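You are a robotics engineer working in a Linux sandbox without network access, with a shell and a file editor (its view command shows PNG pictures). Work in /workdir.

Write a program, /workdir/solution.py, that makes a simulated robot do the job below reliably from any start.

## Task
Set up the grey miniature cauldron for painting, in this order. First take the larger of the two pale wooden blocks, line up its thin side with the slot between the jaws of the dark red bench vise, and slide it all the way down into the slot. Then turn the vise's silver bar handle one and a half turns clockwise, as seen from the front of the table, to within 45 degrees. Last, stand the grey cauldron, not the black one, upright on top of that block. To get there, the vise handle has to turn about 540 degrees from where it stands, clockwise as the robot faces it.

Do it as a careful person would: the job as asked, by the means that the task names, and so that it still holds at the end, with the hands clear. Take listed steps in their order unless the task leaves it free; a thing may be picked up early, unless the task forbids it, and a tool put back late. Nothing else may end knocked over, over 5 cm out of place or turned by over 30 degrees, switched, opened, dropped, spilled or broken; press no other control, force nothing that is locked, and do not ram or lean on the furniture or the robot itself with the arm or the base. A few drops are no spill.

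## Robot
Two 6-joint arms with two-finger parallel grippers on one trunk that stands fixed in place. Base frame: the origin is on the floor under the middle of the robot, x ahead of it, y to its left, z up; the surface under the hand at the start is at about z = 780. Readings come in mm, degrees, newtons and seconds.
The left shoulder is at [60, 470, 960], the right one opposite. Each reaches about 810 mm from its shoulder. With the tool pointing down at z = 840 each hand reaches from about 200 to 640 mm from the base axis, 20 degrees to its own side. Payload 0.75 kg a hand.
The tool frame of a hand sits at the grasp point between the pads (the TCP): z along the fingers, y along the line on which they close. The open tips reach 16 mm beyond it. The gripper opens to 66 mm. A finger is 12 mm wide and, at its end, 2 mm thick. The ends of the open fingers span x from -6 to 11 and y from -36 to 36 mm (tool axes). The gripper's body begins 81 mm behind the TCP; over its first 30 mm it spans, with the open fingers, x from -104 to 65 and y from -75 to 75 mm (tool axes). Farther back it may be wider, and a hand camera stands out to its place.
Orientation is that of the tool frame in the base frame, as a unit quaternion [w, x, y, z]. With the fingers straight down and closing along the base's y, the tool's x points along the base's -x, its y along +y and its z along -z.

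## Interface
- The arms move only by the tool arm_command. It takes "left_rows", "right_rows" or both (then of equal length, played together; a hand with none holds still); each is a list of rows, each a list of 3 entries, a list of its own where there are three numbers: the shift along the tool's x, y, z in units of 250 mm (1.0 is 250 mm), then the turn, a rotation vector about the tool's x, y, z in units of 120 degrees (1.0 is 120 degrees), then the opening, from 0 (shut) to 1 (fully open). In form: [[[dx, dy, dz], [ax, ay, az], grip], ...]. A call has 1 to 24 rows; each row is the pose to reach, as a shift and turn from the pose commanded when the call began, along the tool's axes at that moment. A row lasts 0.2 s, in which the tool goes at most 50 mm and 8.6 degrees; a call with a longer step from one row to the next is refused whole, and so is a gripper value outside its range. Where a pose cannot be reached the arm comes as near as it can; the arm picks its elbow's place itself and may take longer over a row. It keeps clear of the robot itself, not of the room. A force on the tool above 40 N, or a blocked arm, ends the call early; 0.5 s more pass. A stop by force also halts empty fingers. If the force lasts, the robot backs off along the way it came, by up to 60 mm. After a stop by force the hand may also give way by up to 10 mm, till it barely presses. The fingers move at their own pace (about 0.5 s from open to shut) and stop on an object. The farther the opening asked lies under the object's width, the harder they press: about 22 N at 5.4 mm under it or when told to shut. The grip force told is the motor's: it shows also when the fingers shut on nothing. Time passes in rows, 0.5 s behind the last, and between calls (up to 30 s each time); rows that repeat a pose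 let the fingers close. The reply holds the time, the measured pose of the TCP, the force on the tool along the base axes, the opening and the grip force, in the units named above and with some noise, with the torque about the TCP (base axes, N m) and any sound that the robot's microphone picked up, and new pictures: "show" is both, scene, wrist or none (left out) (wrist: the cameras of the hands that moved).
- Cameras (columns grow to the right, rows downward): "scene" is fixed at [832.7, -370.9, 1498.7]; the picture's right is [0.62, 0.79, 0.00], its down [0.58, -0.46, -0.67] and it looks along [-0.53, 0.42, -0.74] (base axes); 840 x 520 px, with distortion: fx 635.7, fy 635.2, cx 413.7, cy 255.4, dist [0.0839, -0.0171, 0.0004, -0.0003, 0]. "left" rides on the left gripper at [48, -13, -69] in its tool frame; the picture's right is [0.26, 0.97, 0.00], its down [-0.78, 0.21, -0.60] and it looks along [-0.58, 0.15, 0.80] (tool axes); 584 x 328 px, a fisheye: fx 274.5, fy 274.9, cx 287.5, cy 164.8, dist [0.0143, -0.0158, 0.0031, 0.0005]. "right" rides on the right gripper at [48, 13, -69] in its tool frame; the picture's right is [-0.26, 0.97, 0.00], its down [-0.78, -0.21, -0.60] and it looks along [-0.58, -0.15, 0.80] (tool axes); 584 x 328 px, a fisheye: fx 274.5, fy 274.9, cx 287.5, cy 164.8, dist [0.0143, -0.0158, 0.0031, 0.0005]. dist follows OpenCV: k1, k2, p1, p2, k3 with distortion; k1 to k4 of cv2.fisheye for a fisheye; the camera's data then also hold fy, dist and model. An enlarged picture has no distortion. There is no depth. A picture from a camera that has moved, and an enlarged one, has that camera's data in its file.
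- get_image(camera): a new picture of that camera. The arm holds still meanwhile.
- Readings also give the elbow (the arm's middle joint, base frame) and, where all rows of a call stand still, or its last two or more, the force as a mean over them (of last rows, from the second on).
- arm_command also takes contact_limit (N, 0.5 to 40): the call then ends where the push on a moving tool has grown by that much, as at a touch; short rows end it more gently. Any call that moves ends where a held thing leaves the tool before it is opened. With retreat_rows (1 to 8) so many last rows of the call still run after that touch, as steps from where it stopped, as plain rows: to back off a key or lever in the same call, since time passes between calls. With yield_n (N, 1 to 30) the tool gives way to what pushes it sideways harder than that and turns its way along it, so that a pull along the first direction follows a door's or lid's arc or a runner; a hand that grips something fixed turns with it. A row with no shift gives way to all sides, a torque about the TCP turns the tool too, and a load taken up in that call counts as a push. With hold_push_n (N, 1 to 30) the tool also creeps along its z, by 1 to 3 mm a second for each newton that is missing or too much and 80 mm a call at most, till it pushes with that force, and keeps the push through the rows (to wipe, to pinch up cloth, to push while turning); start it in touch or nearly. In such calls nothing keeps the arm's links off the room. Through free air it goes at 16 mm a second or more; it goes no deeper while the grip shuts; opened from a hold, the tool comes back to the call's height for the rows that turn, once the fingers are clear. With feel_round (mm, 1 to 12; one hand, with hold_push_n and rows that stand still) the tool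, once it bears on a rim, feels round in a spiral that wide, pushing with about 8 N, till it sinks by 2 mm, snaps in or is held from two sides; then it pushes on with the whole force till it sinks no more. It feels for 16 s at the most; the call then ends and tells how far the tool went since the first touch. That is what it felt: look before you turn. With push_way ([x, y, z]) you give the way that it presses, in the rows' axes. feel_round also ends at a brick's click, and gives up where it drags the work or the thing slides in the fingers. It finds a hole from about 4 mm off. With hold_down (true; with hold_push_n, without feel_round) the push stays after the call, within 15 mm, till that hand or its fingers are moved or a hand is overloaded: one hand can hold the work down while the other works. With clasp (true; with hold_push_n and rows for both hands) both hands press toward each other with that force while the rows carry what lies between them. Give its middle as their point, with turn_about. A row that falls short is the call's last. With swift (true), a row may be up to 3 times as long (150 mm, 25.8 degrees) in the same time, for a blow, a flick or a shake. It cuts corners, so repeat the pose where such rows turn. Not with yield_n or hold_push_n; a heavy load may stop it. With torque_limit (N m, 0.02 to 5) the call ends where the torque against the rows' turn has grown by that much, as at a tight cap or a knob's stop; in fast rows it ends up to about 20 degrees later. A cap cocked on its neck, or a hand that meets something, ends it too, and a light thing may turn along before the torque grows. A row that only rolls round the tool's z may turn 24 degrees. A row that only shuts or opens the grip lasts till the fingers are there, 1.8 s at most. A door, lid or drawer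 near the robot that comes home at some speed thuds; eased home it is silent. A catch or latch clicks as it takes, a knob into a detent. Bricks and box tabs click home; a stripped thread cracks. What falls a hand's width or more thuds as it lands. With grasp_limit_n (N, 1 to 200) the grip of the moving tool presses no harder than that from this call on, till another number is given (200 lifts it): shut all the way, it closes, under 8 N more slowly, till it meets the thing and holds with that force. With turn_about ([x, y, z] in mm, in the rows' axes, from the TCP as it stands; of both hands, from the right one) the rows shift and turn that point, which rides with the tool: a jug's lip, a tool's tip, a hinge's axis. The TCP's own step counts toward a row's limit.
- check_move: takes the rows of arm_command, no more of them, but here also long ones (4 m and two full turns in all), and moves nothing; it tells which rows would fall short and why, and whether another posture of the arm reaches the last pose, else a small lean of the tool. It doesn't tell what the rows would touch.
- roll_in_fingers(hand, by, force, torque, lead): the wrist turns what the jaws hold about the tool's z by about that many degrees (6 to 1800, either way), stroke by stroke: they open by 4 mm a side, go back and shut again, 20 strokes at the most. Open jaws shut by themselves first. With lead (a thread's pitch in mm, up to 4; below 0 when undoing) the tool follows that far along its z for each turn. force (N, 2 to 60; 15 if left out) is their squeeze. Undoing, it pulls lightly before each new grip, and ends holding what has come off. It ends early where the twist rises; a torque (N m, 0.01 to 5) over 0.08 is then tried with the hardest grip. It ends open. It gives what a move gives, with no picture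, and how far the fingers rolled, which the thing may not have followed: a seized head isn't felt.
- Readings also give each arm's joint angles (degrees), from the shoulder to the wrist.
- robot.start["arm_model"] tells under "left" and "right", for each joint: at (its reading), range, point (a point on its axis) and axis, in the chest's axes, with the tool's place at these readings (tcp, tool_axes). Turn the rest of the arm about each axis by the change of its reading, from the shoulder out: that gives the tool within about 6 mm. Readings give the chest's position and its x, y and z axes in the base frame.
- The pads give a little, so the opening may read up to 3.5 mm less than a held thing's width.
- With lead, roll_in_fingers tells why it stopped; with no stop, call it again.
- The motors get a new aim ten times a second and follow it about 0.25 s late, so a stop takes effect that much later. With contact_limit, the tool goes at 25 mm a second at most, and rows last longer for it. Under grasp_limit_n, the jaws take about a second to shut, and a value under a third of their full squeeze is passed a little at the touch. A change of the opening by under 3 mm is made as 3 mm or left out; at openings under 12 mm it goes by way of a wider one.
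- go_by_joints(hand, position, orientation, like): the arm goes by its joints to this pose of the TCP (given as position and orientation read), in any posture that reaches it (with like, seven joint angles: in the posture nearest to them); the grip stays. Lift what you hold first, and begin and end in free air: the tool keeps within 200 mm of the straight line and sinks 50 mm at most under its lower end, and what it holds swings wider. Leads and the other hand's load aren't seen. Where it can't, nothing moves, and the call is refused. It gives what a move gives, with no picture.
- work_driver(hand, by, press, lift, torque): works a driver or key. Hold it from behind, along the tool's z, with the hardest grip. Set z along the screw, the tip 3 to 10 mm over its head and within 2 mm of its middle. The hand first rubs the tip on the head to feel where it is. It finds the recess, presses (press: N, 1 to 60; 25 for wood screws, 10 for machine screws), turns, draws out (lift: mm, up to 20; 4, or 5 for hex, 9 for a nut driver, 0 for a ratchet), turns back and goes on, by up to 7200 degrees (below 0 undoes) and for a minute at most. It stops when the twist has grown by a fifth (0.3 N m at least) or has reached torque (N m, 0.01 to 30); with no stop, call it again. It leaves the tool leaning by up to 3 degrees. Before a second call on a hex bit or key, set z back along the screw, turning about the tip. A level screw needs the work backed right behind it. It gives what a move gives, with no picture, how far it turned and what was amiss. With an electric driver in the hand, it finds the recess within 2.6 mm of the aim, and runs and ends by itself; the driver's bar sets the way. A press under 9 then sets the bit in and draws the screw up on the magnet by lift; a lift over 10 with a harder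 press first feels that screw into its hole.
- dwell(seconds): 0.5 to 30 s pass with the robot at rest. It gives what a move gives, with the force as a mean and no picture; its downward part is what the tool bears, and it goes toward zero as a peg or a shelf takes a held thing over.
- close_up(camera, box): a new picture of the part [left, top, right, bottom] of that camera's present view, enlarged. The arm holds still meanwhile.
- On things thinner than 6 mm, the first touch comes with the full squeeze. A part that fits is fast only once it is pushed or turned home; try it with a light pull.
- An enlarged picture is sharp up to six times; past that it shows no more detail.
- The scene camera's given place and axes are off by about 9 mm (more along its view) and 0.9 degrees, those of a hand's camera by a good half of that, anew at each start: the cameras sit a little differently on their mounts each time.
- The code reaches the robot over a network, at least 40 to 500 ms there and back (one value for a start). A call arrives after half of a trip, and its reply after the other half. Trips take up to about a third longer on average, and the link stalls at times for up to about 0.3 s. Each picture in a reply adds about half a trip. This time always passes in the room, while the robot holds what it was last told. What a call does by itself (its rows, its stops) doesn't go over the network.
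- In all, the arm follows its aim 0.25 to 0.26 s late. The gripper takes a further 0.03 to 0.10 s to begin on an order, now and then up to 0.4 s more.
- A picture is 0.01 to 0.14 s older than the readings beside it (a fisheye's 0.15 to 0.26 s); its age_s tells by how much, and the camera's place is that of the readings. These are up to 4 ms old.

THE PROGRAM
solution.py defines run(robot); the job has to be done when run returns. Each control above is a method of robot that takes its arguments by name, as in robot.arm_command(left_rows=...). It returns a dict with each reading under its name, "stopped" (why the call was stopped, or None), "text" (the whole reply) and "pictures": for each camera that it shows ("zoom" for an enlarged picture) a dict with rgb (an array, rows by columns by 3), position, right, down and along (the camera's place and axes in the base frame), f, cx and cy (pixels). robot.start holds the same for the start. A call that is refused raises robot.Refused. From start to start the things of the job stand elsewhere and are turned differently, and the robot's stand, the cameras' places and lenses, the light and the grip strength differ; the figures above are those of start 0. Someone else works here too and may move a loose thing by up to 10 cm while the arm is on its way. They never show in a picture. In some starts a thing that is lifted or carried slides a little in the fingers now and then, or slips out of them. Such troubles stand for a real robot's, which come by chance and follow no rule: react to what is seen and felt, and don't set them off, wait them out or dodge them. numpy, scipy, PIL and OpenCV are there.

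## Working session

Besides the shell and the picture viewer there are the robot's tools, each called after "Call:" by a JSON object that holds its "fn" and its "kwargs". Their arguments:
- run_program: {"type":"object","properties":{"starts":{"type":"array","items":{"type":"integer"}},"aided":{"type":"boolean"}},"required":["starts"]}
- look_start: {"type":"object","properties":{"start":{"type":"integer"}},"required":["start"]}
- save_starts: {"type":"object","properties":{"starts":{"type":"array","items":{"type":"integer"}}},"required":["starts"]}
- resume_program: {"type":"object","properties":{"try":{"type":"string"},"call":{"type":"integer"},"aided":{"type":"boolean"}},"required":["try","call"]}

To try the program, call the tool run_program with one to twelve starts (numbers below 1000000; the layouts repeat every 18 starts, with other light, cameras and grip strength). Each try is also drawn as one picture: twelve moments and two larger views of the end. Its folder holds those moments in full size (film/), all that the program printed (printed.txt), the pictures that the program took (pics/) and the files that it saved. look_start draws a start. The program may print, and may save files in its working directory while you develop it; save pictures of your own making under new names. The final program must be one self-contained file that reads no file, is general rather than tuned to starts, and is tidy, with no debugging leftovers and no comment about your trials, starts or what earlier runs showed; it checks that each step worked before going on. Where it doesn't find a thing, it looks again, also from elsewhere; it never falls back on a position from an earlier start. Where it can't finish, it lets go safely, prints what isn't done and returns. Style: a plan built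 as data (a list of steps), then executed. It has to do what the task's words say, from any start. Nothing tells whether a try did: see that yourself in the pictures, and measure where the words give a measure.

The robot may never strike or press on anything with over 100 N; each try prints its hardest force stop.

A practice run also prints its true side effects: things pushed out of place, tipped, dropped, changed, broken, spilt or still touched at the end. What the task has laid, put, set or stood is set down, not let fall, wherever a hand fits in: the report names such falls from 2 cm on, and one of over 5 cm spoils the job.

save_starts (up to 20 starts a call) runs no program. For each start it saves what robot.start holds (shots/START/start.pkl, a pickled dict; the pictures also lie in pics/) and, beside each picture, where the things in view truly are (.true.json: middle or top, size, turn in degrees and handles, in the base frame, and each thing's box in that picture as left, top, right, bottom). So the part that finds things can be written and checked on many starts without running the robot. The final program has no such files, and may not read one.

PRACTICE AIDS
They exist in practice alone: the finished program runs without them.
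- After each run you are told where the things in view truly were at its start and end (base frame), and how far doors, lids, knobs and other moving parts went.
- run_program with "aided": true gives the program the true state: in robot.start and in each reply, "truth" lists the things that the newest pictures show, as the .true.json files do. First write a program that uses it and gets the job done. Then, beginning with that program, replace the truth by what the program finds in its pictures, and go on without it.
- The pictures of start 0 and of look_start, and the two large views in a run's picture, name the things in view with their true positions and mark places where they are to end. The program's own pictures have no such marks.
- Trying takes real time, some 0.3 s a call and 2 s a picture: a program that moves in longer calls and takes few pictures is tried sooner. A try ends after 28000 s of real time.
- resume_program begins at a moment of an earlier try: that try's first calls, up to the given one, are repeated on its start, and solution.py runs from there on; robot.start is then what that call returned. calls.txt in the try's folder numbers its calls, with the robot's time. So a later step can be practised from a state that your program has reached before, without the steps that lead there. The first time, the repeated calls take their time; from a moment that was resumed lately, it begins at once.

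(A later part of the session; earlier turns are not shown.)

View /workdir/pics/m1.png

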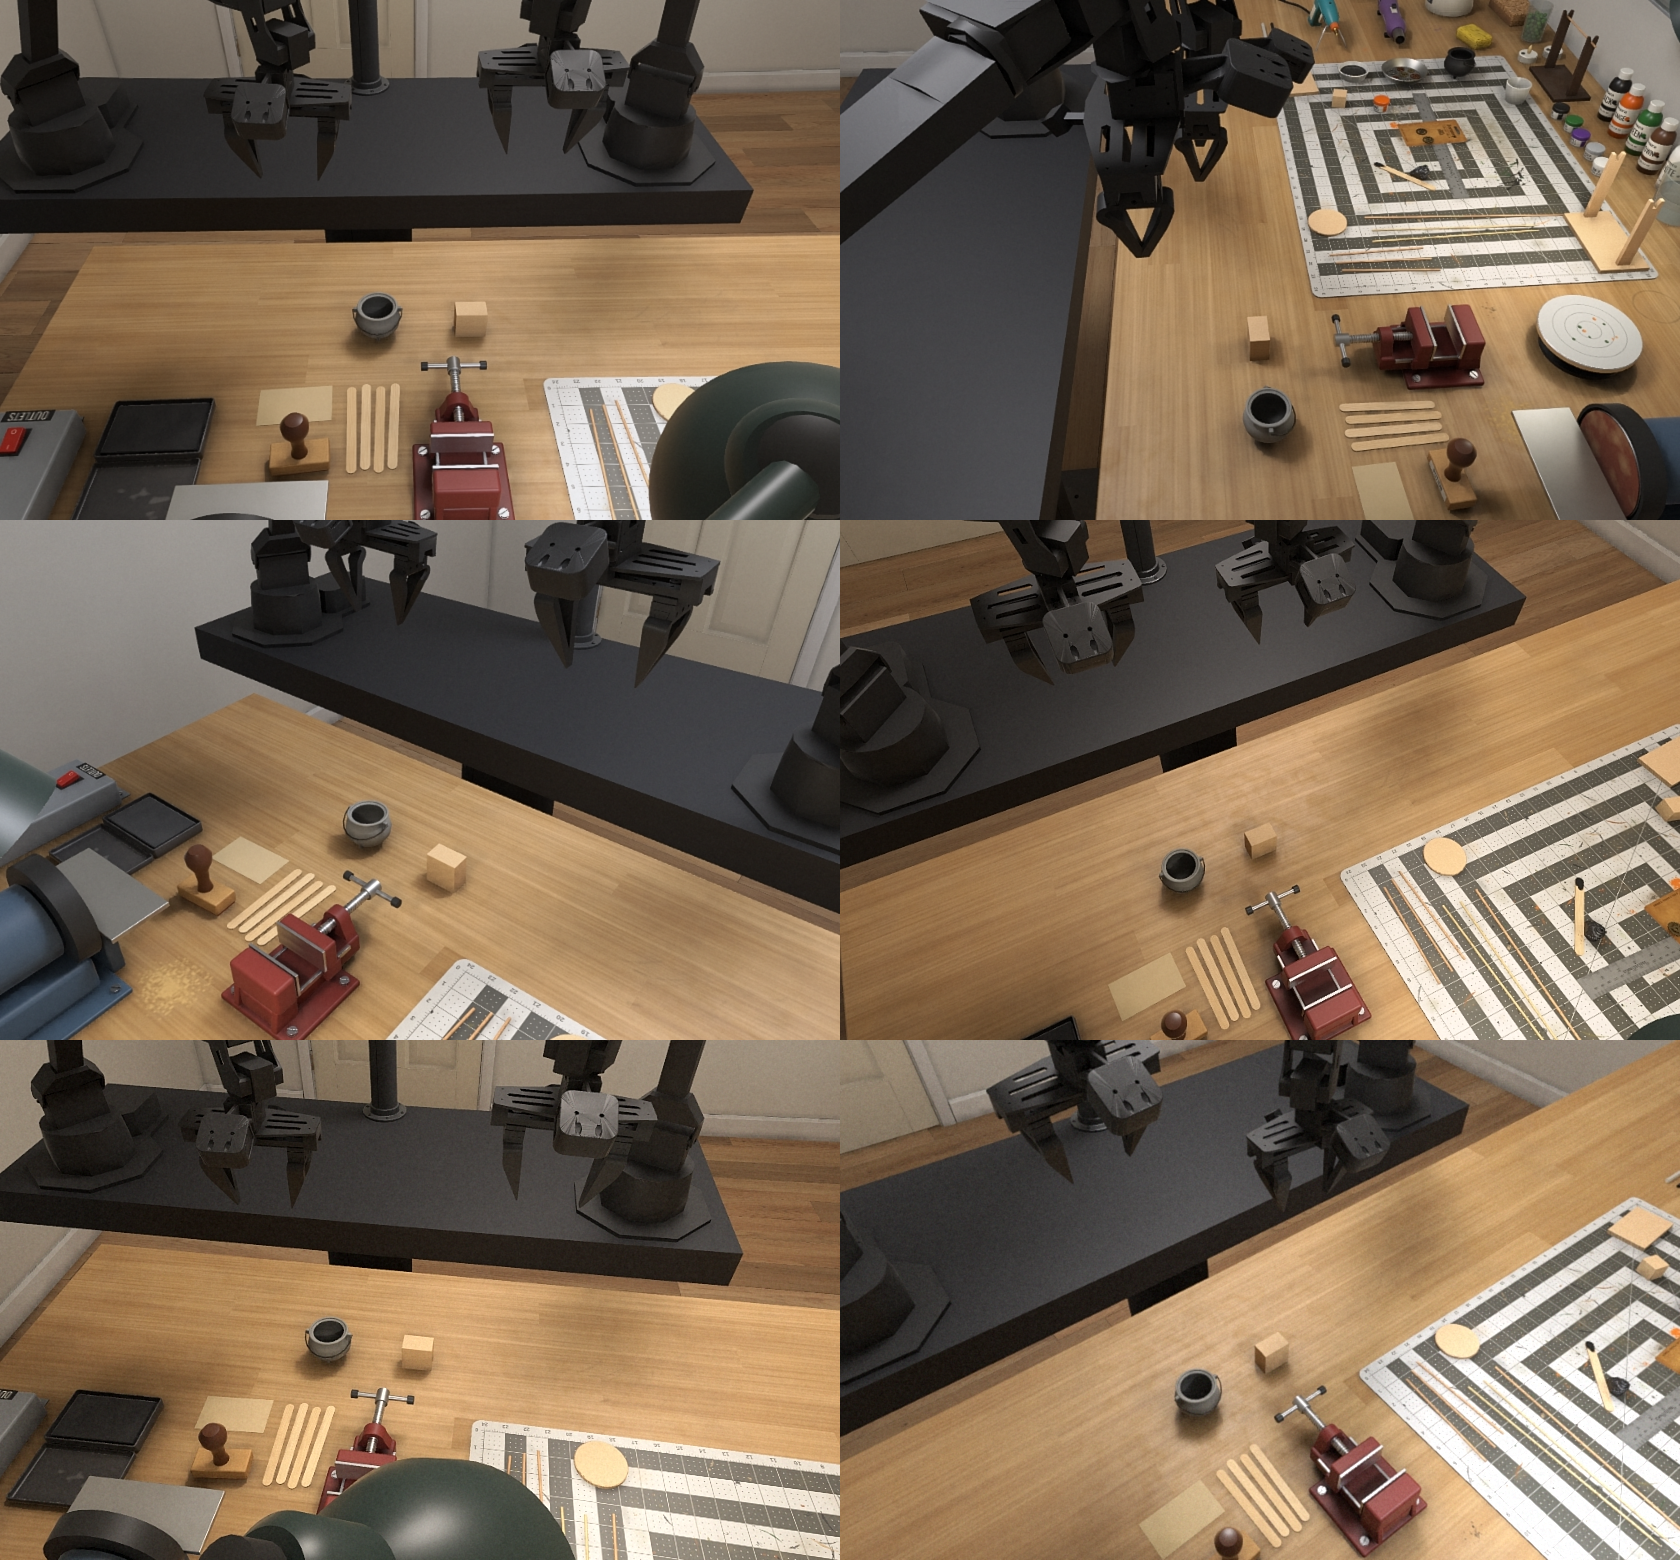

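View /workdir/pics/m2.png

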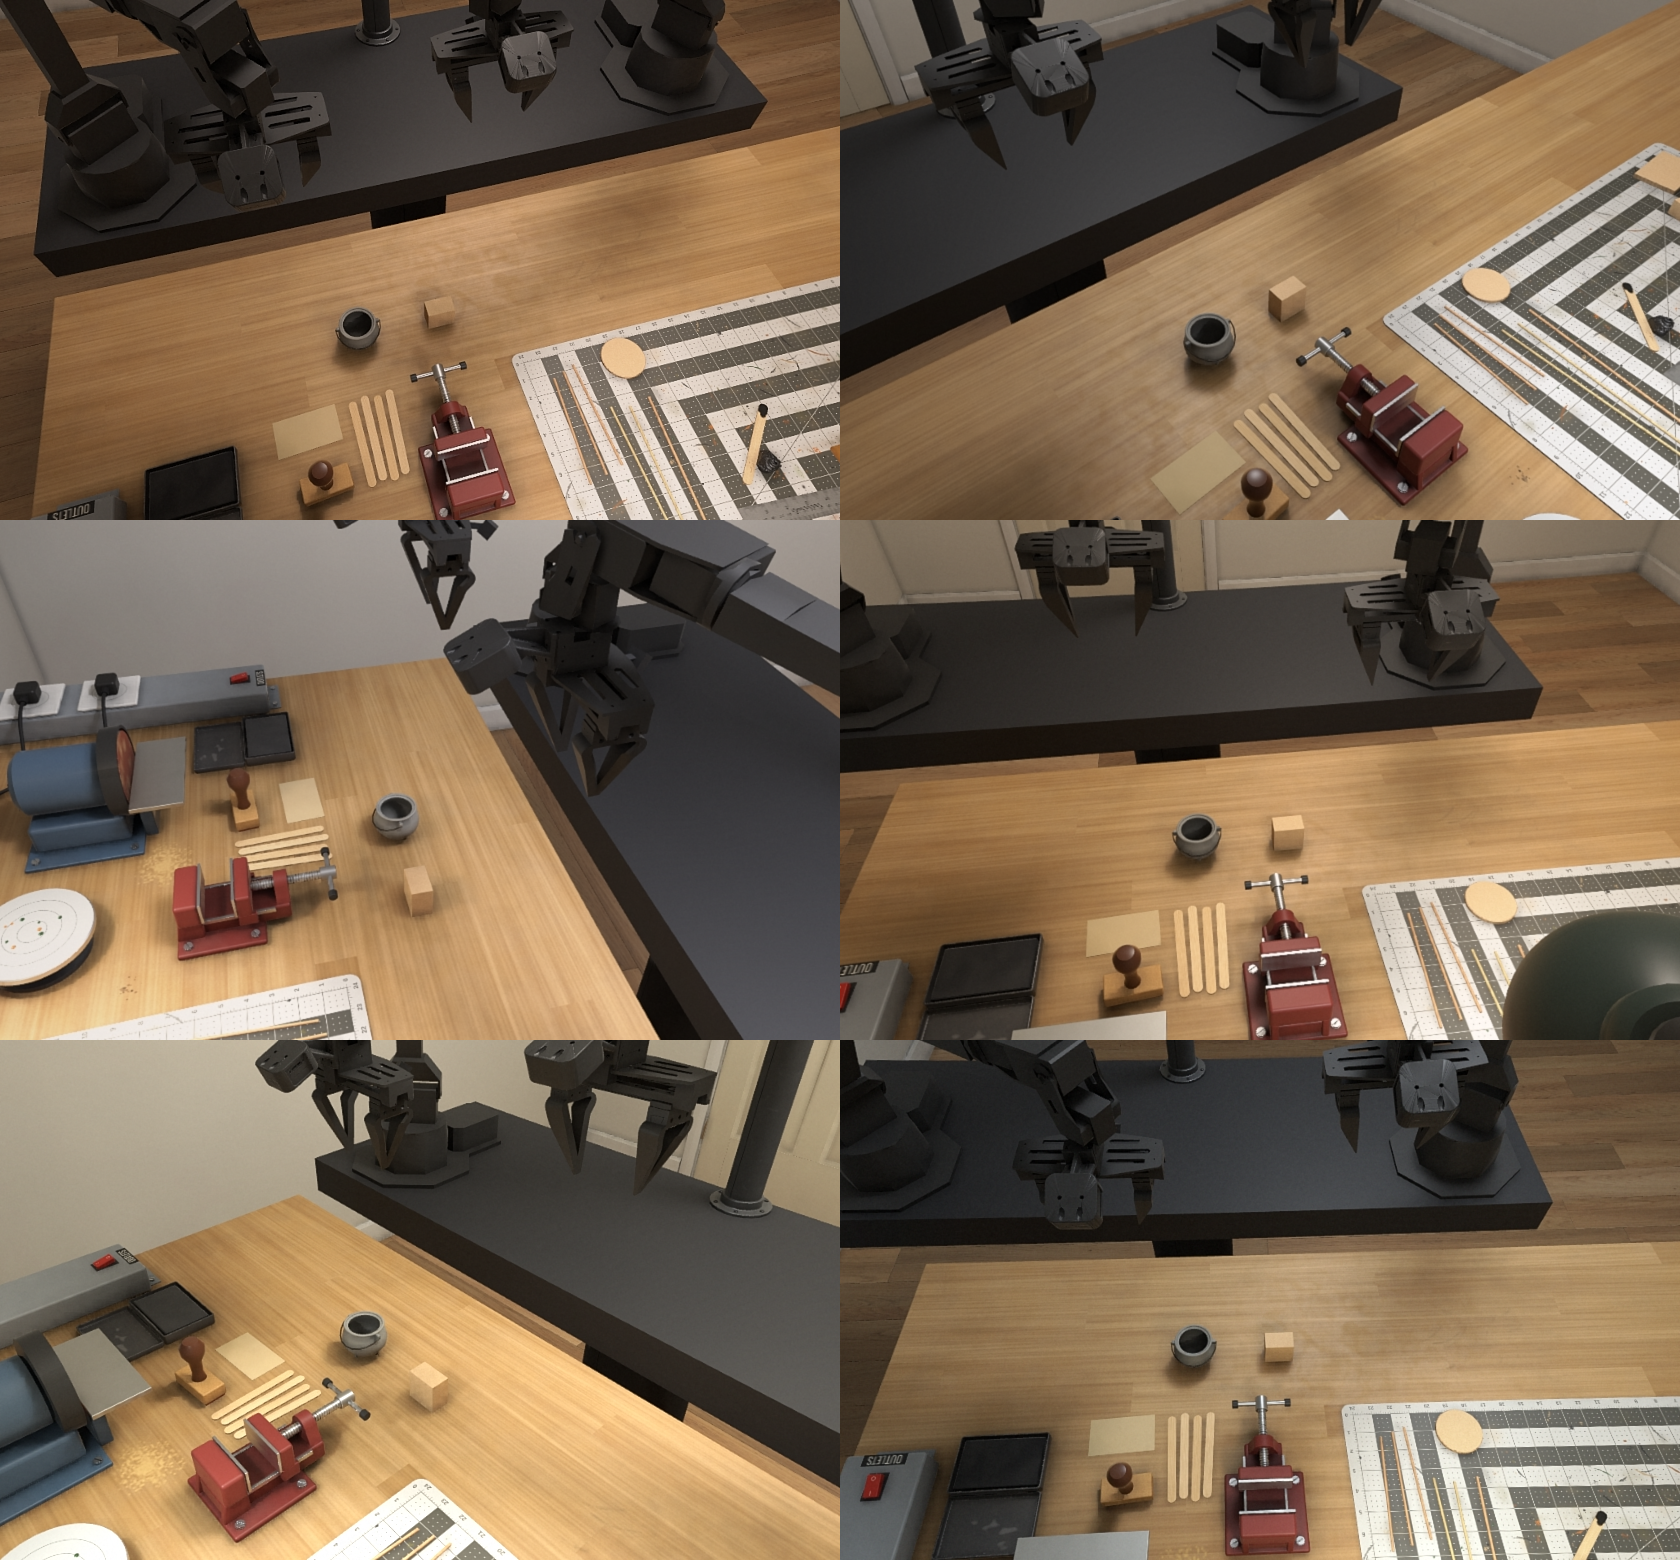

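```bash
mkdir -p /workdir/dev && cd /workdir && cat > solution.py <<'EOF'
import numpy as np, cv2, pickle
from scipy.spatial.transform import Rotation as Rot

def proj(p, X):
    X = np.atleast_2d(X) - p['position']
    c = np.stack([X @ p['right'], X @ p['down'], X @ p['along']], 1)
    return c[:, :2] / c[:, 2:] * p['f'] + [p['cx'], p['cy']]

def run(robot):
    s = robot.start
    T = {t['name']: t for t in s['truth']} if isinstance(s['truth'], list) else s['truth']
    print(type(s['truth']), list(T))
    p = s['pictures']['scene']
    out = {}
    y = T['vise handle']['pivot'][1]
    for name, X, w in [('vise', [590, y, 815], 100), ('jaws', [635, y, 815], 60), ('handle', [530, y, 820], 50), ('pot', T['miniature cauldron']['centre'], 45), ('block', T['wooden block']['centre'], 45)]:
        u, v = proj(p, np.array(X, float))[0]
        box = [max(0, int(u - w)), max(0, int(v - w * .75)), min(839, int(u + w)), min(519, int(v + w * .75))]
        r = robot.close_up(camera='scene', box=box)
        z = r['pictures']['zoom']
        print(name, box, {k: (v if k != 'rgb' else v.shape) for k, v in z.items()})
        out[name] = z
    print(r['text'])
    pickle.dump(out, open('zooms.pkl', 'wb'))
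EOF
```

```text
(no output)
```

Call:
{"fn": "run_program", "kwargs": {"starts": [0,7,14], "aided": true}}

```text
start 0: the program ran to its end; ended at 1 s after 5 calls; force stops 0; side effects: none; picture: runs/002_start0/film.png
truly, at the start (base frame, mm): wooden block middle [410.0, -50.0, 800.0], turned -90.0 degrees; vise jaws top [631.0, -80.0, 810.0], turned -90.0 degrees; vise handle middle [531.0, -80.0, 824.0], turned to 0.0 degrees (shut -1440.0, open 3720.0); miniature cauldron middle [410.0, -170.0, 804.0], turned -90.0 degrees; grey cauldron bail middle [428.0, -170.0, 813.0], turned to -115.0 degrees (shut -115.0, open 115.0); blank card tag middle [525.0, -265.0, 780.0], turned -87.0 degrees; rubber stamp middle [600.0, -250.0, 818.0], turned -85.0 degrees; craft stick middle [559.0, -198.0, 781.0], turned 2.0 degrees; craft stick middle [555.0, -182.0, 781.0], turned 1.0 degrees; craft stick middle [559.0, -166.0, 781.0], turned -1.0 degrees; craft stick middle [555.0, -150.0, 781.0], turned -2.0 degrees; ink pad middle [595.0, -410.0, 788.0], turned -90.0 degrees; vise jaw middle [605.0, -80.0, 824.0], slid to 0.0 (shut 31.0, open -12.0); wooden disc middle [538.0, 180.0, 785.0], turned -90.0 degrees; sanding disc middle [736.0, -280.0, 860.0], turned to 0.0 degrees (shut 0.0, open 360.0); short dowel middle [600.0, 112.0, 784.0], turned 2.0 degrees
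truly, at the end (base frame, mm): wooden block middle [410.0, -50.0, 800.0], turned -90.0 degrees; vise jaws top [631.0, -80.0, 810.0], turned -90.0 degrees; vise handle middle [531.0, -80.0, 824.0], turned to 0.0 degrees (shut -1440.0, open 3720.0); miniature cauldron middle [410.0, -170.0, 804.0], turned -90.0 degrees; grey cauldron bail middle [428.0, -170.0, 813.0], turned to -115.0 degrees (shut -115.0, open 115.0); blank card tag middle [525.0, -265.0, 780.0], turned -87.0 degrees; rubber stamp middle [600.0, -250.0, 818.0], turned -85.0 degrees; craft stick middle [559.0, -198.0, 781.0], turned 2.0 degrees; craft stick middle [555.0, -182.0, 781.0], turned 1.0 degrees; craft stick middle [559.0, -166.0, 781.0], turned -1.0 degrees; craft stick middle [555.0, -150.0, 781.0], turned -2.0 degrees; ink pad middle [595.0, -410.0, 788.0], turned -90.0 degrees; vise jaw middle [605.0, -80.0, 824.0], slid to 0.0 (shut 31.0, open -12.0); wooden disc middle [538.0, 180.0, 785.0], turned -90.0 degrees; sanding disc middle [736.0, -280.0, 860.0], turned to 0.0 degrees (shut 0.0, open 360.0); short dowel middle [600.0, 112.0, 784.0], turned 2.0 degrees
truly, parts that move: vise handle turns from -1440 (shut) to 3720 (open) degrees: 0 at the start, 0 to 0 on the way, 0 at the end; grey cauldron bail turns from -115 (shut) to 115 (open) degrees: -115 at the start, -115 to -115 on the way, -115 at the end; vise jaw slides from 31 (shut) to -12 (open) mm: 0 at the start, 0 to 0 on the way, 0 at the end; sanding disc turns from 0 (shut) to 360 (open) degrees: 0 at the start, 0 to 0 on the way, 0 at the end
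<class 'list'> ['wooden block', 'vise jaws', 'vise handle', 'miniature cauldron', 'grey cauldron bail', 'blank card tag', 'rubber stamp', 'craft stick', 'ink pad', 'vise jaw', 'wooden disc', 'sanding disc', 'short dowel']
vise [380, 336, 580, 486] {'position': array([ 832.7, -370.9, 1498.7]), 'right': array([0.6178, 0.7864, 0.    ]), 'down': array([ 0.5821, -0.4573, -0.6723]), 'along': array([-0.5287,  0.4153, -0.7403]), 'f': 2229.0, 'cx': 189.2, 'cy': -281.0, 'age_s': 0.128, 'rgb': (519, 840, 3)}
jaws [446, 394, 566, 484] {'position': array([ 832.7, -370.9, 1498.7]), 'right': array([0.6178, 0.7864, 0.    ]), 'down': array([ 0.5821, -0.4573, -0.6723]), 'along': array([-0.5287,  0.4153, -0.7403]), 'f': 3719.0, 'cx': -115.4, 'cy': -804.6, 'age_s': 0.132, 'rgb': (519, 840, 3)}
handle [397, 337, 497, 412] {'position': array([ 832.7, -370.9, 1498.7]), 'right': array([0.6178, 0.7864, 0.    ]), 'down': array([ 0.5821, -0.4573, -0.6723]), 'along': array([-0.5287,  0.4153, -0.7403]), 'f': 4431.2, 'cx': 188.5, 'cy': -567.5, 'age_s': 0.136, 'rgb': (519, 840, 3)}
pot [288, 321, 378, 389] {'position': array([ 832.7, -370.9, 1498.7]), 'right': array([0.6178, 0.7864, 0.    ]), 'down': array([ 0.5821, -0.4573, -0.6723]), 'along': array([-0.5287,  0.4153, -0.7403]), 'f': 4871.1, 'cx': 1035.6, 'cy': -500.8, 'age_s': 0.116, 'rgb': (519, 840, 3)}
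block [362, 277, 452, 345] {'position': array([ 832.7, -370.9, 1498.7]), 'right': array([0.6178, 0.7864, 0.    ]), 'down': array([ 0.5821, -0.4573, -0.6723]), 'along': array([-0.5287,  0.4153, -0.7403]), 'f': 4859.5, 'cx': 471.0, 'cy': -165.0, 'age_s': 0.11, 'rgb': (519, 840, 3)}
7.64 times; it has an f, cx and cy of its own

start 7: the program ran to its end; ended at 3 s after 5 calls; force stops 0; side effects: none; picture: runs/002_start7/film.png
truly, at the start (base frame, mm): wooden block middle [410.0, -50.0, 800.0], turned -90.0 degrees; vise jaws top [631.0, -80.0, 810.0], turned -90.0 degrees; vise handle middle [531.0, -80.0, 824.0], turned to 0.0 degrees (shut -1440.0, open 3720.0); miniature cauldron middle [410.0, -170.0, 804.0], turned -90.0 degrees; grey cauldron bail middle [428.0, -170.0, 813.0], turned to -115.0 degrees (shut -115.0, open 115.0); wooden disc middle [538.0, 180.0, 785.0], turned -90.0 degrees; vise jaw middle [605.0, -80.0, 824.0], slid to 0.0 (shut 31.0, open -12.0); short dowel middle [600.0, 112.0, 784.0], turned 2.0 degrees; short dowel middle [606.0, 92.0, 784.0], turned -1.0 degrees; short dowel middle [612.0, 72.0, 784.0], turned -4.0 degrees; craft stick middle [555.0, -150.0, 781.0], turned -2.0 degrees; craft stick middle [559.0, -166.0, 781.0], turned -1.0 degrees; craft stick middle [555.0, -182.0, 781.0], turned 1.0 degrees; craft stick middle [559.0, -198.0, 781.0], turned 2.0 degrees; blank card tag middle [525.0, -265.0, 780.0], turned -87.0 degrees; rubber stamp middle [600.0, -250.0, 818.0], turned -85.0 degrees
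truly, at the end (base frame, mm): wooden block middle [410.0, -50.0, 800.0], turned -90.0 degrees; vise jaws top [631.0, -80.0, 810.0], turned -90.0 degrees; vise handle middle [531.0, -80.0, 824.0], turned to 0.0 degrees (shut -1440.0, open 3720.0); miniature cauldron middle [410.0, -170.0, 804.0], turned -90.0 degrees; grey cauldron bail middle [428.0, -170.0, 813.0], turned to -115.0 degrees (shut -115.0, open 115.0); wooden disc middle [538.0, 180.0, 785.0], turned -90.0 degrees; vise jaw middle [605.0, -80.0, 824.0], slid to 0.0 (shut 31.0, open -12.0); short dowel middle [600.0, 112.0, 784.0], turned 2.0 degrees; short dowel middle [606.0, 92.0, 784.0], turned -1.0 degrees; short dowel middle [612.0, 72.0, 784.0], turned -4.0 degrees; craft stick middle [555.0, -150.0, 781.0], turned -2.0 degrees; craft stick middle [559.0, -166.0, 781.0], turned -1.0 degrees; craft stick middle [555.0, -182.0, 781.0], turned 1.0 degrees; craft stick middle [559.0, -198.0, 781.0], turned 2.0 degrees; blank card tag middle [525.0, -265.0, 780.0], turned -87.0 degrees; rubber stamp middle [600.0, -250.0, 818.0], turned -85.0 degrees
truly, parts that move: vise handle turns from -1440 (shut) to 3720 (open) degrees: 0 at the start, 0 to 0 on the way, 0 at the end; grey cauldron bail turns from -115 (shut) to 115 (open) degrees: -115 at the start, -115 to -115 on the way, -115 at the end; vise jaw slides from 31 (shut) to -12 (open) mm: 0 at the start, 0 to 0 on the way, 0 at the end
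<class 'list'> ['wooden block', 'vise jaws', 'vise handle', 'miniature cauldron', 'grey cauldron bail', 'wooden disc', 'vise jaw', 'short dowel', 'craft stick', 'blank card tag', 'rubber stamp']
vise [468, 253, 668, 403] {'position': array([ 351.6, -612.5, 1477.7]), 'right': array([ 0.9963, -0.0861,  0.    ]), 'down': array([-0.0601, -0.6956, -0.7159]), 'along': array([ 0.0616,  0.7133, -0.6982]), 'f': 2410.9, 'cx': -111.2, 'cy': 8.3, 'age_s': 0.093, 'rgb': (519, 840, 3)}
jaws [544, 280, 664, 370] {'position': array([ 351.6, -612.5, 1477.7]), 'right': array([ 0.9963, -0.0861,  0.    ]), 'down': array([-0.0601, -0.6956, -0.7159]), 'along': array([ 0.0616,  0.7133, -0.6982]), 'f': 4016.0, 'cx': -672.1, 'cy': -140.8, 'age_s': 0.085, 'rgb': (519, 840, 3)}
handle [471, 291, 571, 366] {'position': array([ 351.6, -612.5, 1477.7]), 'right': array([ 0.9963, -0.0861,  0.    ]), 'down': array([-0.0601, -0.6956, -0.7159]), 'along': array([ 0.0616,  0.7133, -0.6982]), 'f': 4811.3, 'cx': -321.3, 'cy': -245.8, 'age_s': 0.076, 'rgb': (519, 840, 3)}
pot [386, 371, 476, 439] {'position': array([ 351.6, -612.5, 1477.7]), 'right': array([ 0.9963, -0.0861,  0.    ]), 'down': array([-0.0601, -0.6956, -0.7159]), 'along': array([ 0.0616,  0.7133, -0.6982]), 'f': 5349.8, 'cx': 287.1, 'cy': -888.9, 'age_s': 0.101, 'rgb': (519, 840, 3)}
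block [376, 293, 466, 360] {'position': array([ 351.6, -612.5, 1477.7]), 'right': array([ 0.9963, -0.0861,  0.    ]), 'down': array([-0.0601, -0.6956, -0.7159]), 'along': array([ 0.0616,  0.7133, -0.6982]), 'f': 5395.2, 'cx': 363.2, 'cy': -292.6, 'age_s': 0.103, 'rgb': (519, 840, 3)}
7.77 times; it has an f, cx and cy of its own

start 14: the program ran to its end; ended at 2 s after 5 calls; force stops 0; side effects: none; picture: runs/002_start14/film.png
truly, at the start (base frame, mm): wooden block middle [410.0, -50.0, 800.0], turned -90.0 degrees; vise jaws top [631.0, -80.0, 810.0], turned -90.0 degrees; vise handle middle [531.0, -80.0, 824.0], turned to 0.0 degrees (shut -1440.0, open 3720.0); miniature cauldron middle [410.0, -170.0, 804.0], turned -90.0 degrees; grey cauldron bail middle [428.0, -170.0, 813.0], turned to -115.0 degrees (shut -115.0, open 115.0); blank card tag middle [525.0, -265.0, 780.0], turned -87.0 degrees; craft stick middle [555.0, -182.0, 781.0], turned 1.0 degrees; craft stick middle [559.0, -198.0, 781.0], turned 2.0 degrees; craft stick middle [559.0, -166.0, 781.0], turned -1.0 degrees; craft stick middle [555.0, -150.0, 781.0], turned -2.0 degrees; rubber stamp middle [600.0, -250.0, 818.0], turned -85.0 degrees; wooden disc middle [538.0, 180.0, 785.0], turned -90.0 degrees; vise jaw middle [605.0, -80.0, 824.0], slid to 0.0 (shut 31.0, open -12.0); ink pad middle [595.0, -410.0, 788.0], turned -90.0 degrees; short dowel middle [600.0, 112.0, 784.0], turned 2.0 degrees; short dowel middle [606.0, 92.0, 784.0], turned -1.0 degrees
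truly, at the end (base frame, mm): wooden block middle [410.0, -50.0, 800.0], turned -90.0 degrees; vise jaws top [631.0, -80.0, 810.0], turned -90.0 degrees; vise handle middle [531.0, -80.0, 824.0], turned to 0.0 degrees (shut -1440.0, open 3720.0); miniature cauldron middle [410.0, -170.0, 804.0], turned -90.0 degrees; grey cauldron bail middle [428.0, -170.0, 813.0], turned to -115.0 degrees (shut -115.0, open 115.0); blank card tag middle [525.0, -265.0, 780.0], turned -87.0 degrees; craft stick middle [555.0, -182.0, 781.0], turned 1.0 degrees; craft stick middle [559.0, -198.0, 781.0], turned 2.0 degrees; craft stick middle [559.0, -166.0, 781.0], turned -1.0 degrees; craft stick middle [555.0, -150.0, 781.0], turned -2.0 degrees; rubber stamp middle [600.0, -250.0, 818.0], turned -85.0 degrees; wooden disc middle [538.0, 180.0, 785.0], turned -90.0 degrees; vise jaw middle [605.0, -80.0, 824.0], slid to 0.0 (shut 31.0, open -12.0); ink pad middle [595.0, -410.0, 788.0], turned -90.0 degrees; short dowel middle [600.0, 112.0, 784.0], turned 2.0 degrees; short dowel middle [606.0, 92.0, 784.0], turned -1.0 degrees
truly, parts that move: vise handle turns from -1440 (shut) to 3720 (open) degrees: 0 at the start, 0 to 0 on the way, 0 at the end; grey cauldron bail turns from -115 (shut) to 115 (open) degrees: -115 at the start, -115 to -115 on the way, -115 at the end; vise jaw slides from 31 (shut) to -12 (open) mm: 0 at the start, 0 to 0 on the way, 0 at the end
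<class 'list'> ['wooden block', 'vise jaws', 'vise handle', 'miniature cauldron', 'grey cauldron bail', 'blank card tag', 'craft stick', 'rubber stamp', 'wooden disc', 'vise jaw', 'ink pad', 'short dowel']
vise [152, 295, 352, 445] {'position': array([ 536.9,  471.9, 1415. ]), 'right': array([-0.9716,  0.2365,  0.    ]), 'down': array([ 0.1503,  0.6178, -0.7719]), 'along': array([-0.1825, -0.75  , -0.6358]), 'f': 2414.8, 'cx': 976.2, 'cy': -136.4, 'age_s': 0.036, 'rgb': (519, 840, 3)}
jaws [152, 332, 272, 422] {'position': array([ 536.9,  471.9, 1415. ]), 'right': array([-0.9716,  0.2365,  0.    ]), 'down': array([ 0.1503,  0.6178, -0.7719]), 'along': array([-0.1825, -0.75  , -0.6358]), 'f': 4019.6, 'cx': 1575.1, 'cy': -438.2, 'age_s': 0.03, 'rgb': (519, 840, 3)}
handle [255, 320, 355, 395] {'position': array([ 536.9,  471.9, 1415. ]), 'right': array([-0.9716,  0.2365,  0.    ]), 'down': array([ 0.1503,  0.6178, -0.7719]), 'along': array([-0.1825, -0.75  , -0.6358]), 'f': 4816.5, 'cx': 1170.5, 'cy': -446.3, 'age_s': 0.023, 'rgb': (519, 840, 3)}
pot [346, 265, 436, 332] {'position': array([ 536.9,  471.9, 1415. ]), 'right': array([-0.9716,  0.2365,  0.    ]), 'down': array([ 0.1503,  0.6178, -0.7719]), 'along': array([-0.1825, -0.75  , -0.6358]), 'f': 5382.2, 'cx': 595.7, 'cy': -74.3, 'age_s': 0.04, 'rgb': (519, 840, 3)}
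block [368, 336, 458, 403] {'position': array([ 536.9,  471.9, 1415. ]), 'right': array([-0.9716,  0.2365,  0.    ]), 'down': array([ 0.1503,  0.6178, -0.7719]), 'along': array([-0.1825, -0.75  , -0.6358]), 'f': 5408.4, 'cx': 425.3, 'cy': -627.5, 'age_s': 0.023, 'rgb': (519, 840, 3)}
7.79 times; it has an f, cx and cy of its own
```

```bash
cd /workdir; ls -R runs/002_start0 | head -40; cat runs/002_start0/calls.txt; python3 -c "
from PIL import Image
import pickle
for n in ['vise','pot','jaws']:
    W=Image.new('RGB',(840*2,520*2))
    for i,s in enumerate([0,7,14]):
        z=pickle.load(open(f'runs/002_start{s}/zooms.pkl','rb'))
        W.paste(Image.fromarray(z[n]['rgb']),((i%2)*840,(i//2)*520))
    W.paste(Image.fromarray(z[{'vise':'handle','pot':'block','jaws':'handle'}[n]]['rgb']),(840,520))
    W.save(f'pics/z_{n}.png')
"
```

```text
runs/002_start0:
calls.txt
film
film.png
pics
printed.txt
solution.py
zooms.pkl

runs/002_start0/film:
00_0s.png
01_0s.png
02_0s.png
03_0s.png
04_0s.png
05_0s.png
06_1s.png
07_1s.png
08_1s.png
09_1s.png
10_1s.png
11_1s.png

runs/002_start0/pics:
000_left.json
000_left.png
000_right.json
000_right.png
000_scene.json
000_scene.png
001_zoom.json
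001_zoom.png
002_zoom.json
002_zoom.png
003_zoom.json
003_zoom.png
004_zoom.json
004_zoom.png
005_zoom.json
005_zoom.png
1 0.1 s close_up
2 0.3 s close_up
3 0.5 s close_up
4 0.6 s close_up
5 0.8 s close_up
```

View /workdir/pics/z_vise.png

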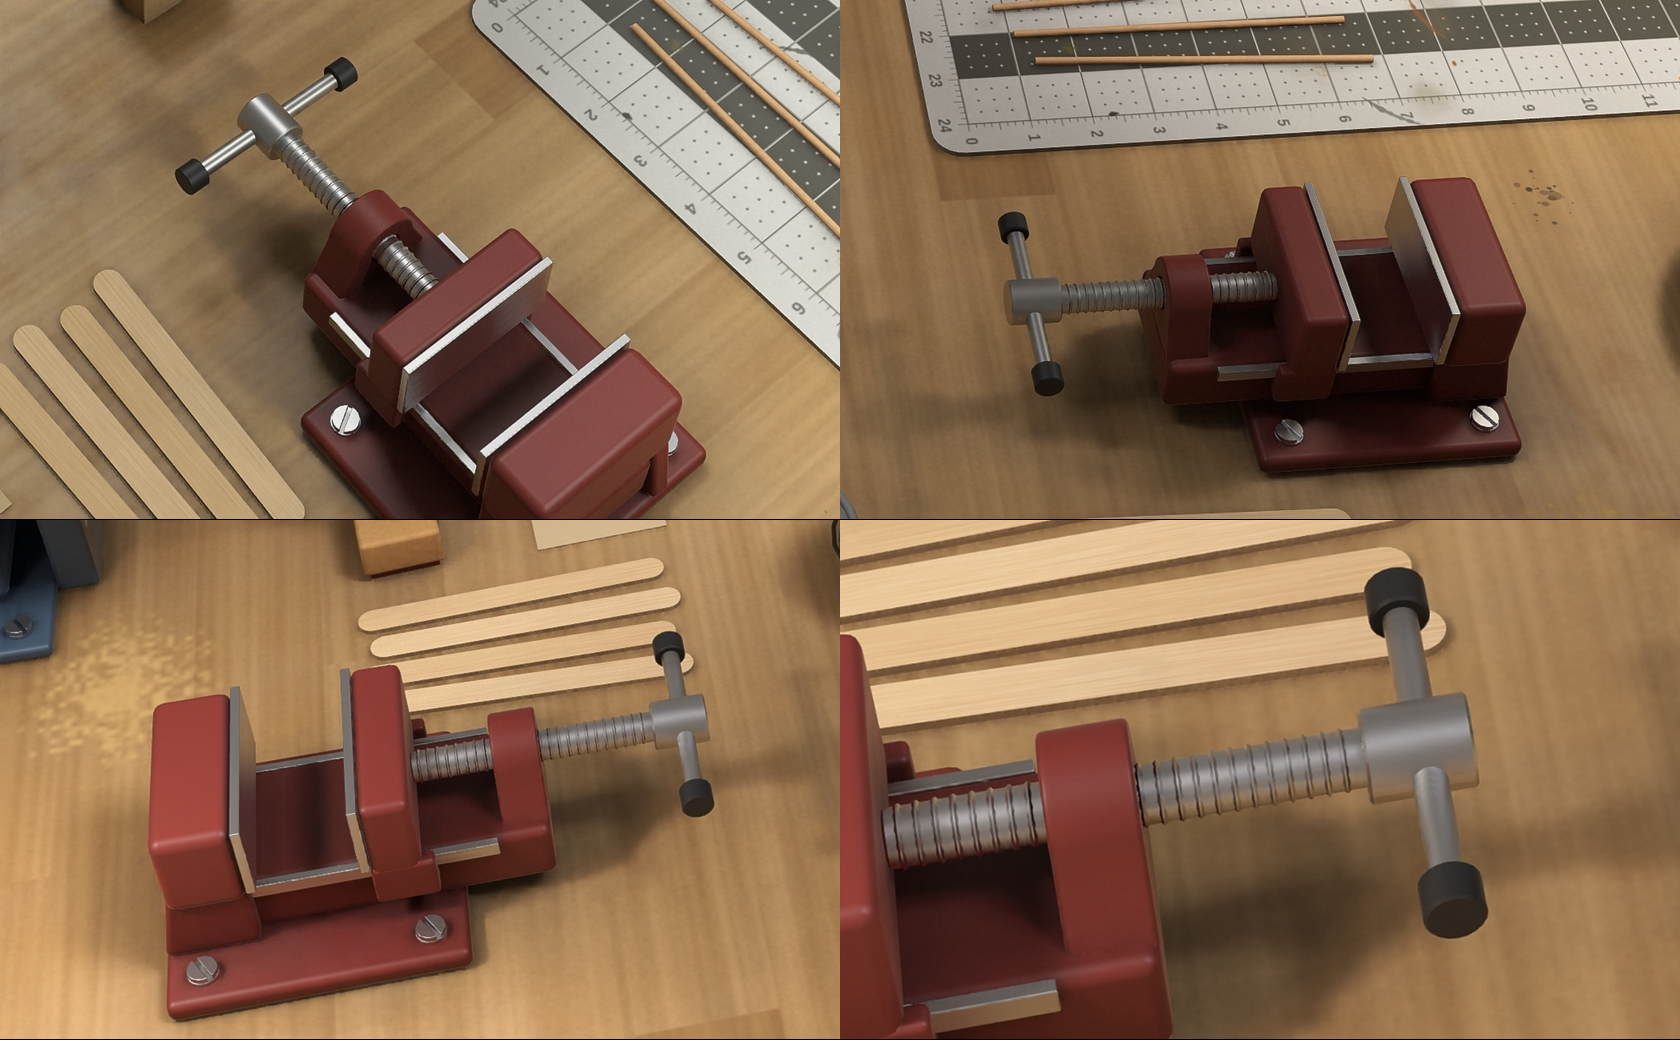

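View /workdir/pics/z_pot.png

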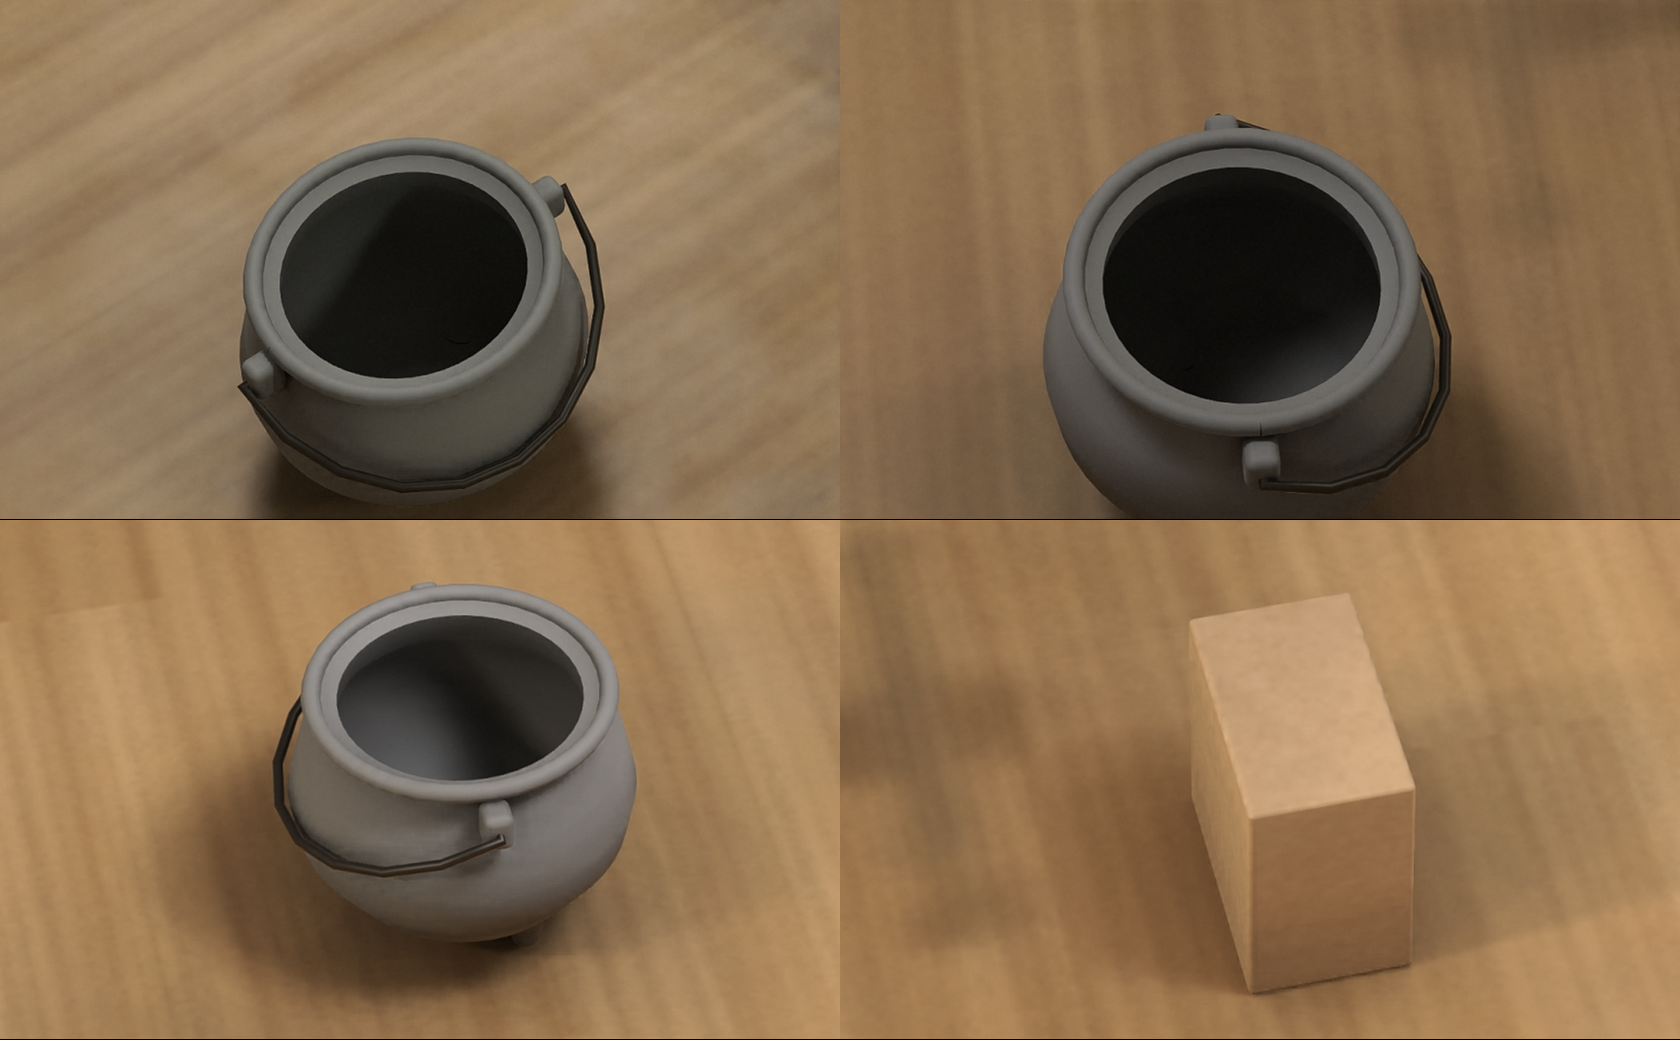

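```bash
cd /workdir && cat > dev/base.py <<'EOF'
import numpy as np, cv2, pickle, math
from scipy.spatial.transform import Rotation as Rot

def rotv(v): return Rot.from_rotvec(np.radians(np.asarray(v, float))).as_matrix()
def vrot(R): return np.degrees(Rot.from_matrix(R).as_rotvec())
DOWN = np.diag([-1., 1., -1.])
def tool(tilt=0., az=0., roll=0.):
    return rotv([0, 0, az]) @ rotv([0, -tilt, 0]) @ DOWN @ rotv([0, 0, roll])
def qmat(q): return Rot.from_quat([q[1], q[2], q[3], q[0]]).as_matrix()

class Arm:
    def __init__(s, robot, side):
        s.robot, s.side = robot, side
        s.take(robot.start)
        s.cp, s.cR = s.p.copy(), s.R.copy()
        s.grip = 1.0
        s.log = []
    def take(s, r):
        s.r = r
        s.p = np.array(r[s.side + '_position'], float)
        s.R = qmat(r[s.side + '_orientation'])
        s.f = np.array(r[s.side + '_ft_force'], float)
        s.gap = r[s.side + '_finger_gap']
        s.q = np.array(r[s.side + '_joint angles'], float)
    def move(s, p=None, R=None, grip=None, step=35., turn=7., hold=0, verbose=True, **kw):
        p = s.cp if p is None else np.asarray(p, float)
        R = s.cR if R is None else R
        if grip is not None: s.grip = grip
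        p0, R0 = s.cp, s.cR
        w = vrot(R0.T @ R)
        n = max(1, int(math.ceil(max(np.linalg.norm(p - p0) / step, np.linalg.norm(w) / turn))))
        poses = [(p0 + (p - p0) * k / n, R0 @ rotv(w * k / n)) for k in range(1, n + 1)] + [(p, R)] * hold
        for i in range(0, len(poses), 24):
            part = poses[i:i + 24]
            rows = [[(s.cR.T @ (a - s.cp) / 250).tolist(), (vrot(s.cR.T @ B) / 120).tolist(), float(s.grip)] for a, B in part]
            r = s.robot.arm_command(**{s.side + '_rows': rows}, **kw)
            s.take(r)
            s.cp, s.cR = part[-1]
            if r['stopped']:
                print('STOPPED', r['stopped'], r['text'])
                s.cp, s.cR = s.p.copy(), s.R.copy()
                break
        if verbose:
            print(s.side, 't', r['clock'], 'cmd', np.round(p, 1), 'err', np.round(s.p - p, 1), 'rot', np.round(vrot(s.R @ R.T), 1), 'f', s.f, 'q', s.q, 'gap', s.gap)
        return r
    def shot(s, tag, box=None):
        if box is None:
            r = s.robot.get_image(camera=s.side); pic = r['pictures'][s.side]
        else:
            r = s.robot.close_up(camera=s.side, box=box); pic = r['pictures']['zoom']
        s.log.append(dict(tag=tag, pic=pic, p=s.p, R=s.R, q=s.q, gap=s.gap))
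        return r
EOF
cat > dev/e1.py <<'EOF'
def run(robot):
    A = Arm(robot, 'right')
    r = A.move([400, -80, 1000], tool(0)); print(r['text'])
    r = A.shot('a'); print(r['text'], list(r))
    A.move([470, -80, 920], tool(0), hold=2); A.shot('b')
    A.move([540, -80, 920], tool(20), hold=2); A.shot('c')
    A.move([600, -80, 900], tool(45), hold=2); A.shot('d')
    A.move([631, -80, 870], tool(45), hold=2); A.shot('e')
    A.shot('ez', [142, 70, 442, 260])
    robot.get_image(camera='scene')
    for d in [[1,0,0]]*5+[[-1,0,0]]*5+[[0,1,0]]*5+[[0,-1,0]]*5+[[0,0,1]]*5+[[0,0,-1]]*5:
        A.move(A.cp + np.array(d)*2)
    A.move([560, -80, 920], tool(45), hold=2); A.shot('f')
    A.move([480, -80, 870], tool(45), hold=2); A.shot('g')
    A.move([400, -120, 950], tool(20), hold=2)
    A.move([330, -120, 920], tool(0), hold=2); A.shot('h')
    A.move([340, -170, 860], tool(30), hold=2); A.shot('i')
    A.move([350, -170, 830], tool(45), hold=2); A.shot('j')
    A.move([350, -170, 830], tool(45), grip=0, hold=2); A.shot('k')
    A.move([350, -170, 900], tool(30), grip=1)
    A.move([410, -270, 900], tool(30, 90))
    A.move([410, -230, 830], tool(45, 90), hold=2); A.shot('l')
    pickle.dump(A.log, open('log.pkl', 'wb'))
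EOF
cat dev/base.py dev/e1.py > solution.py
```

```text
(no output)
```

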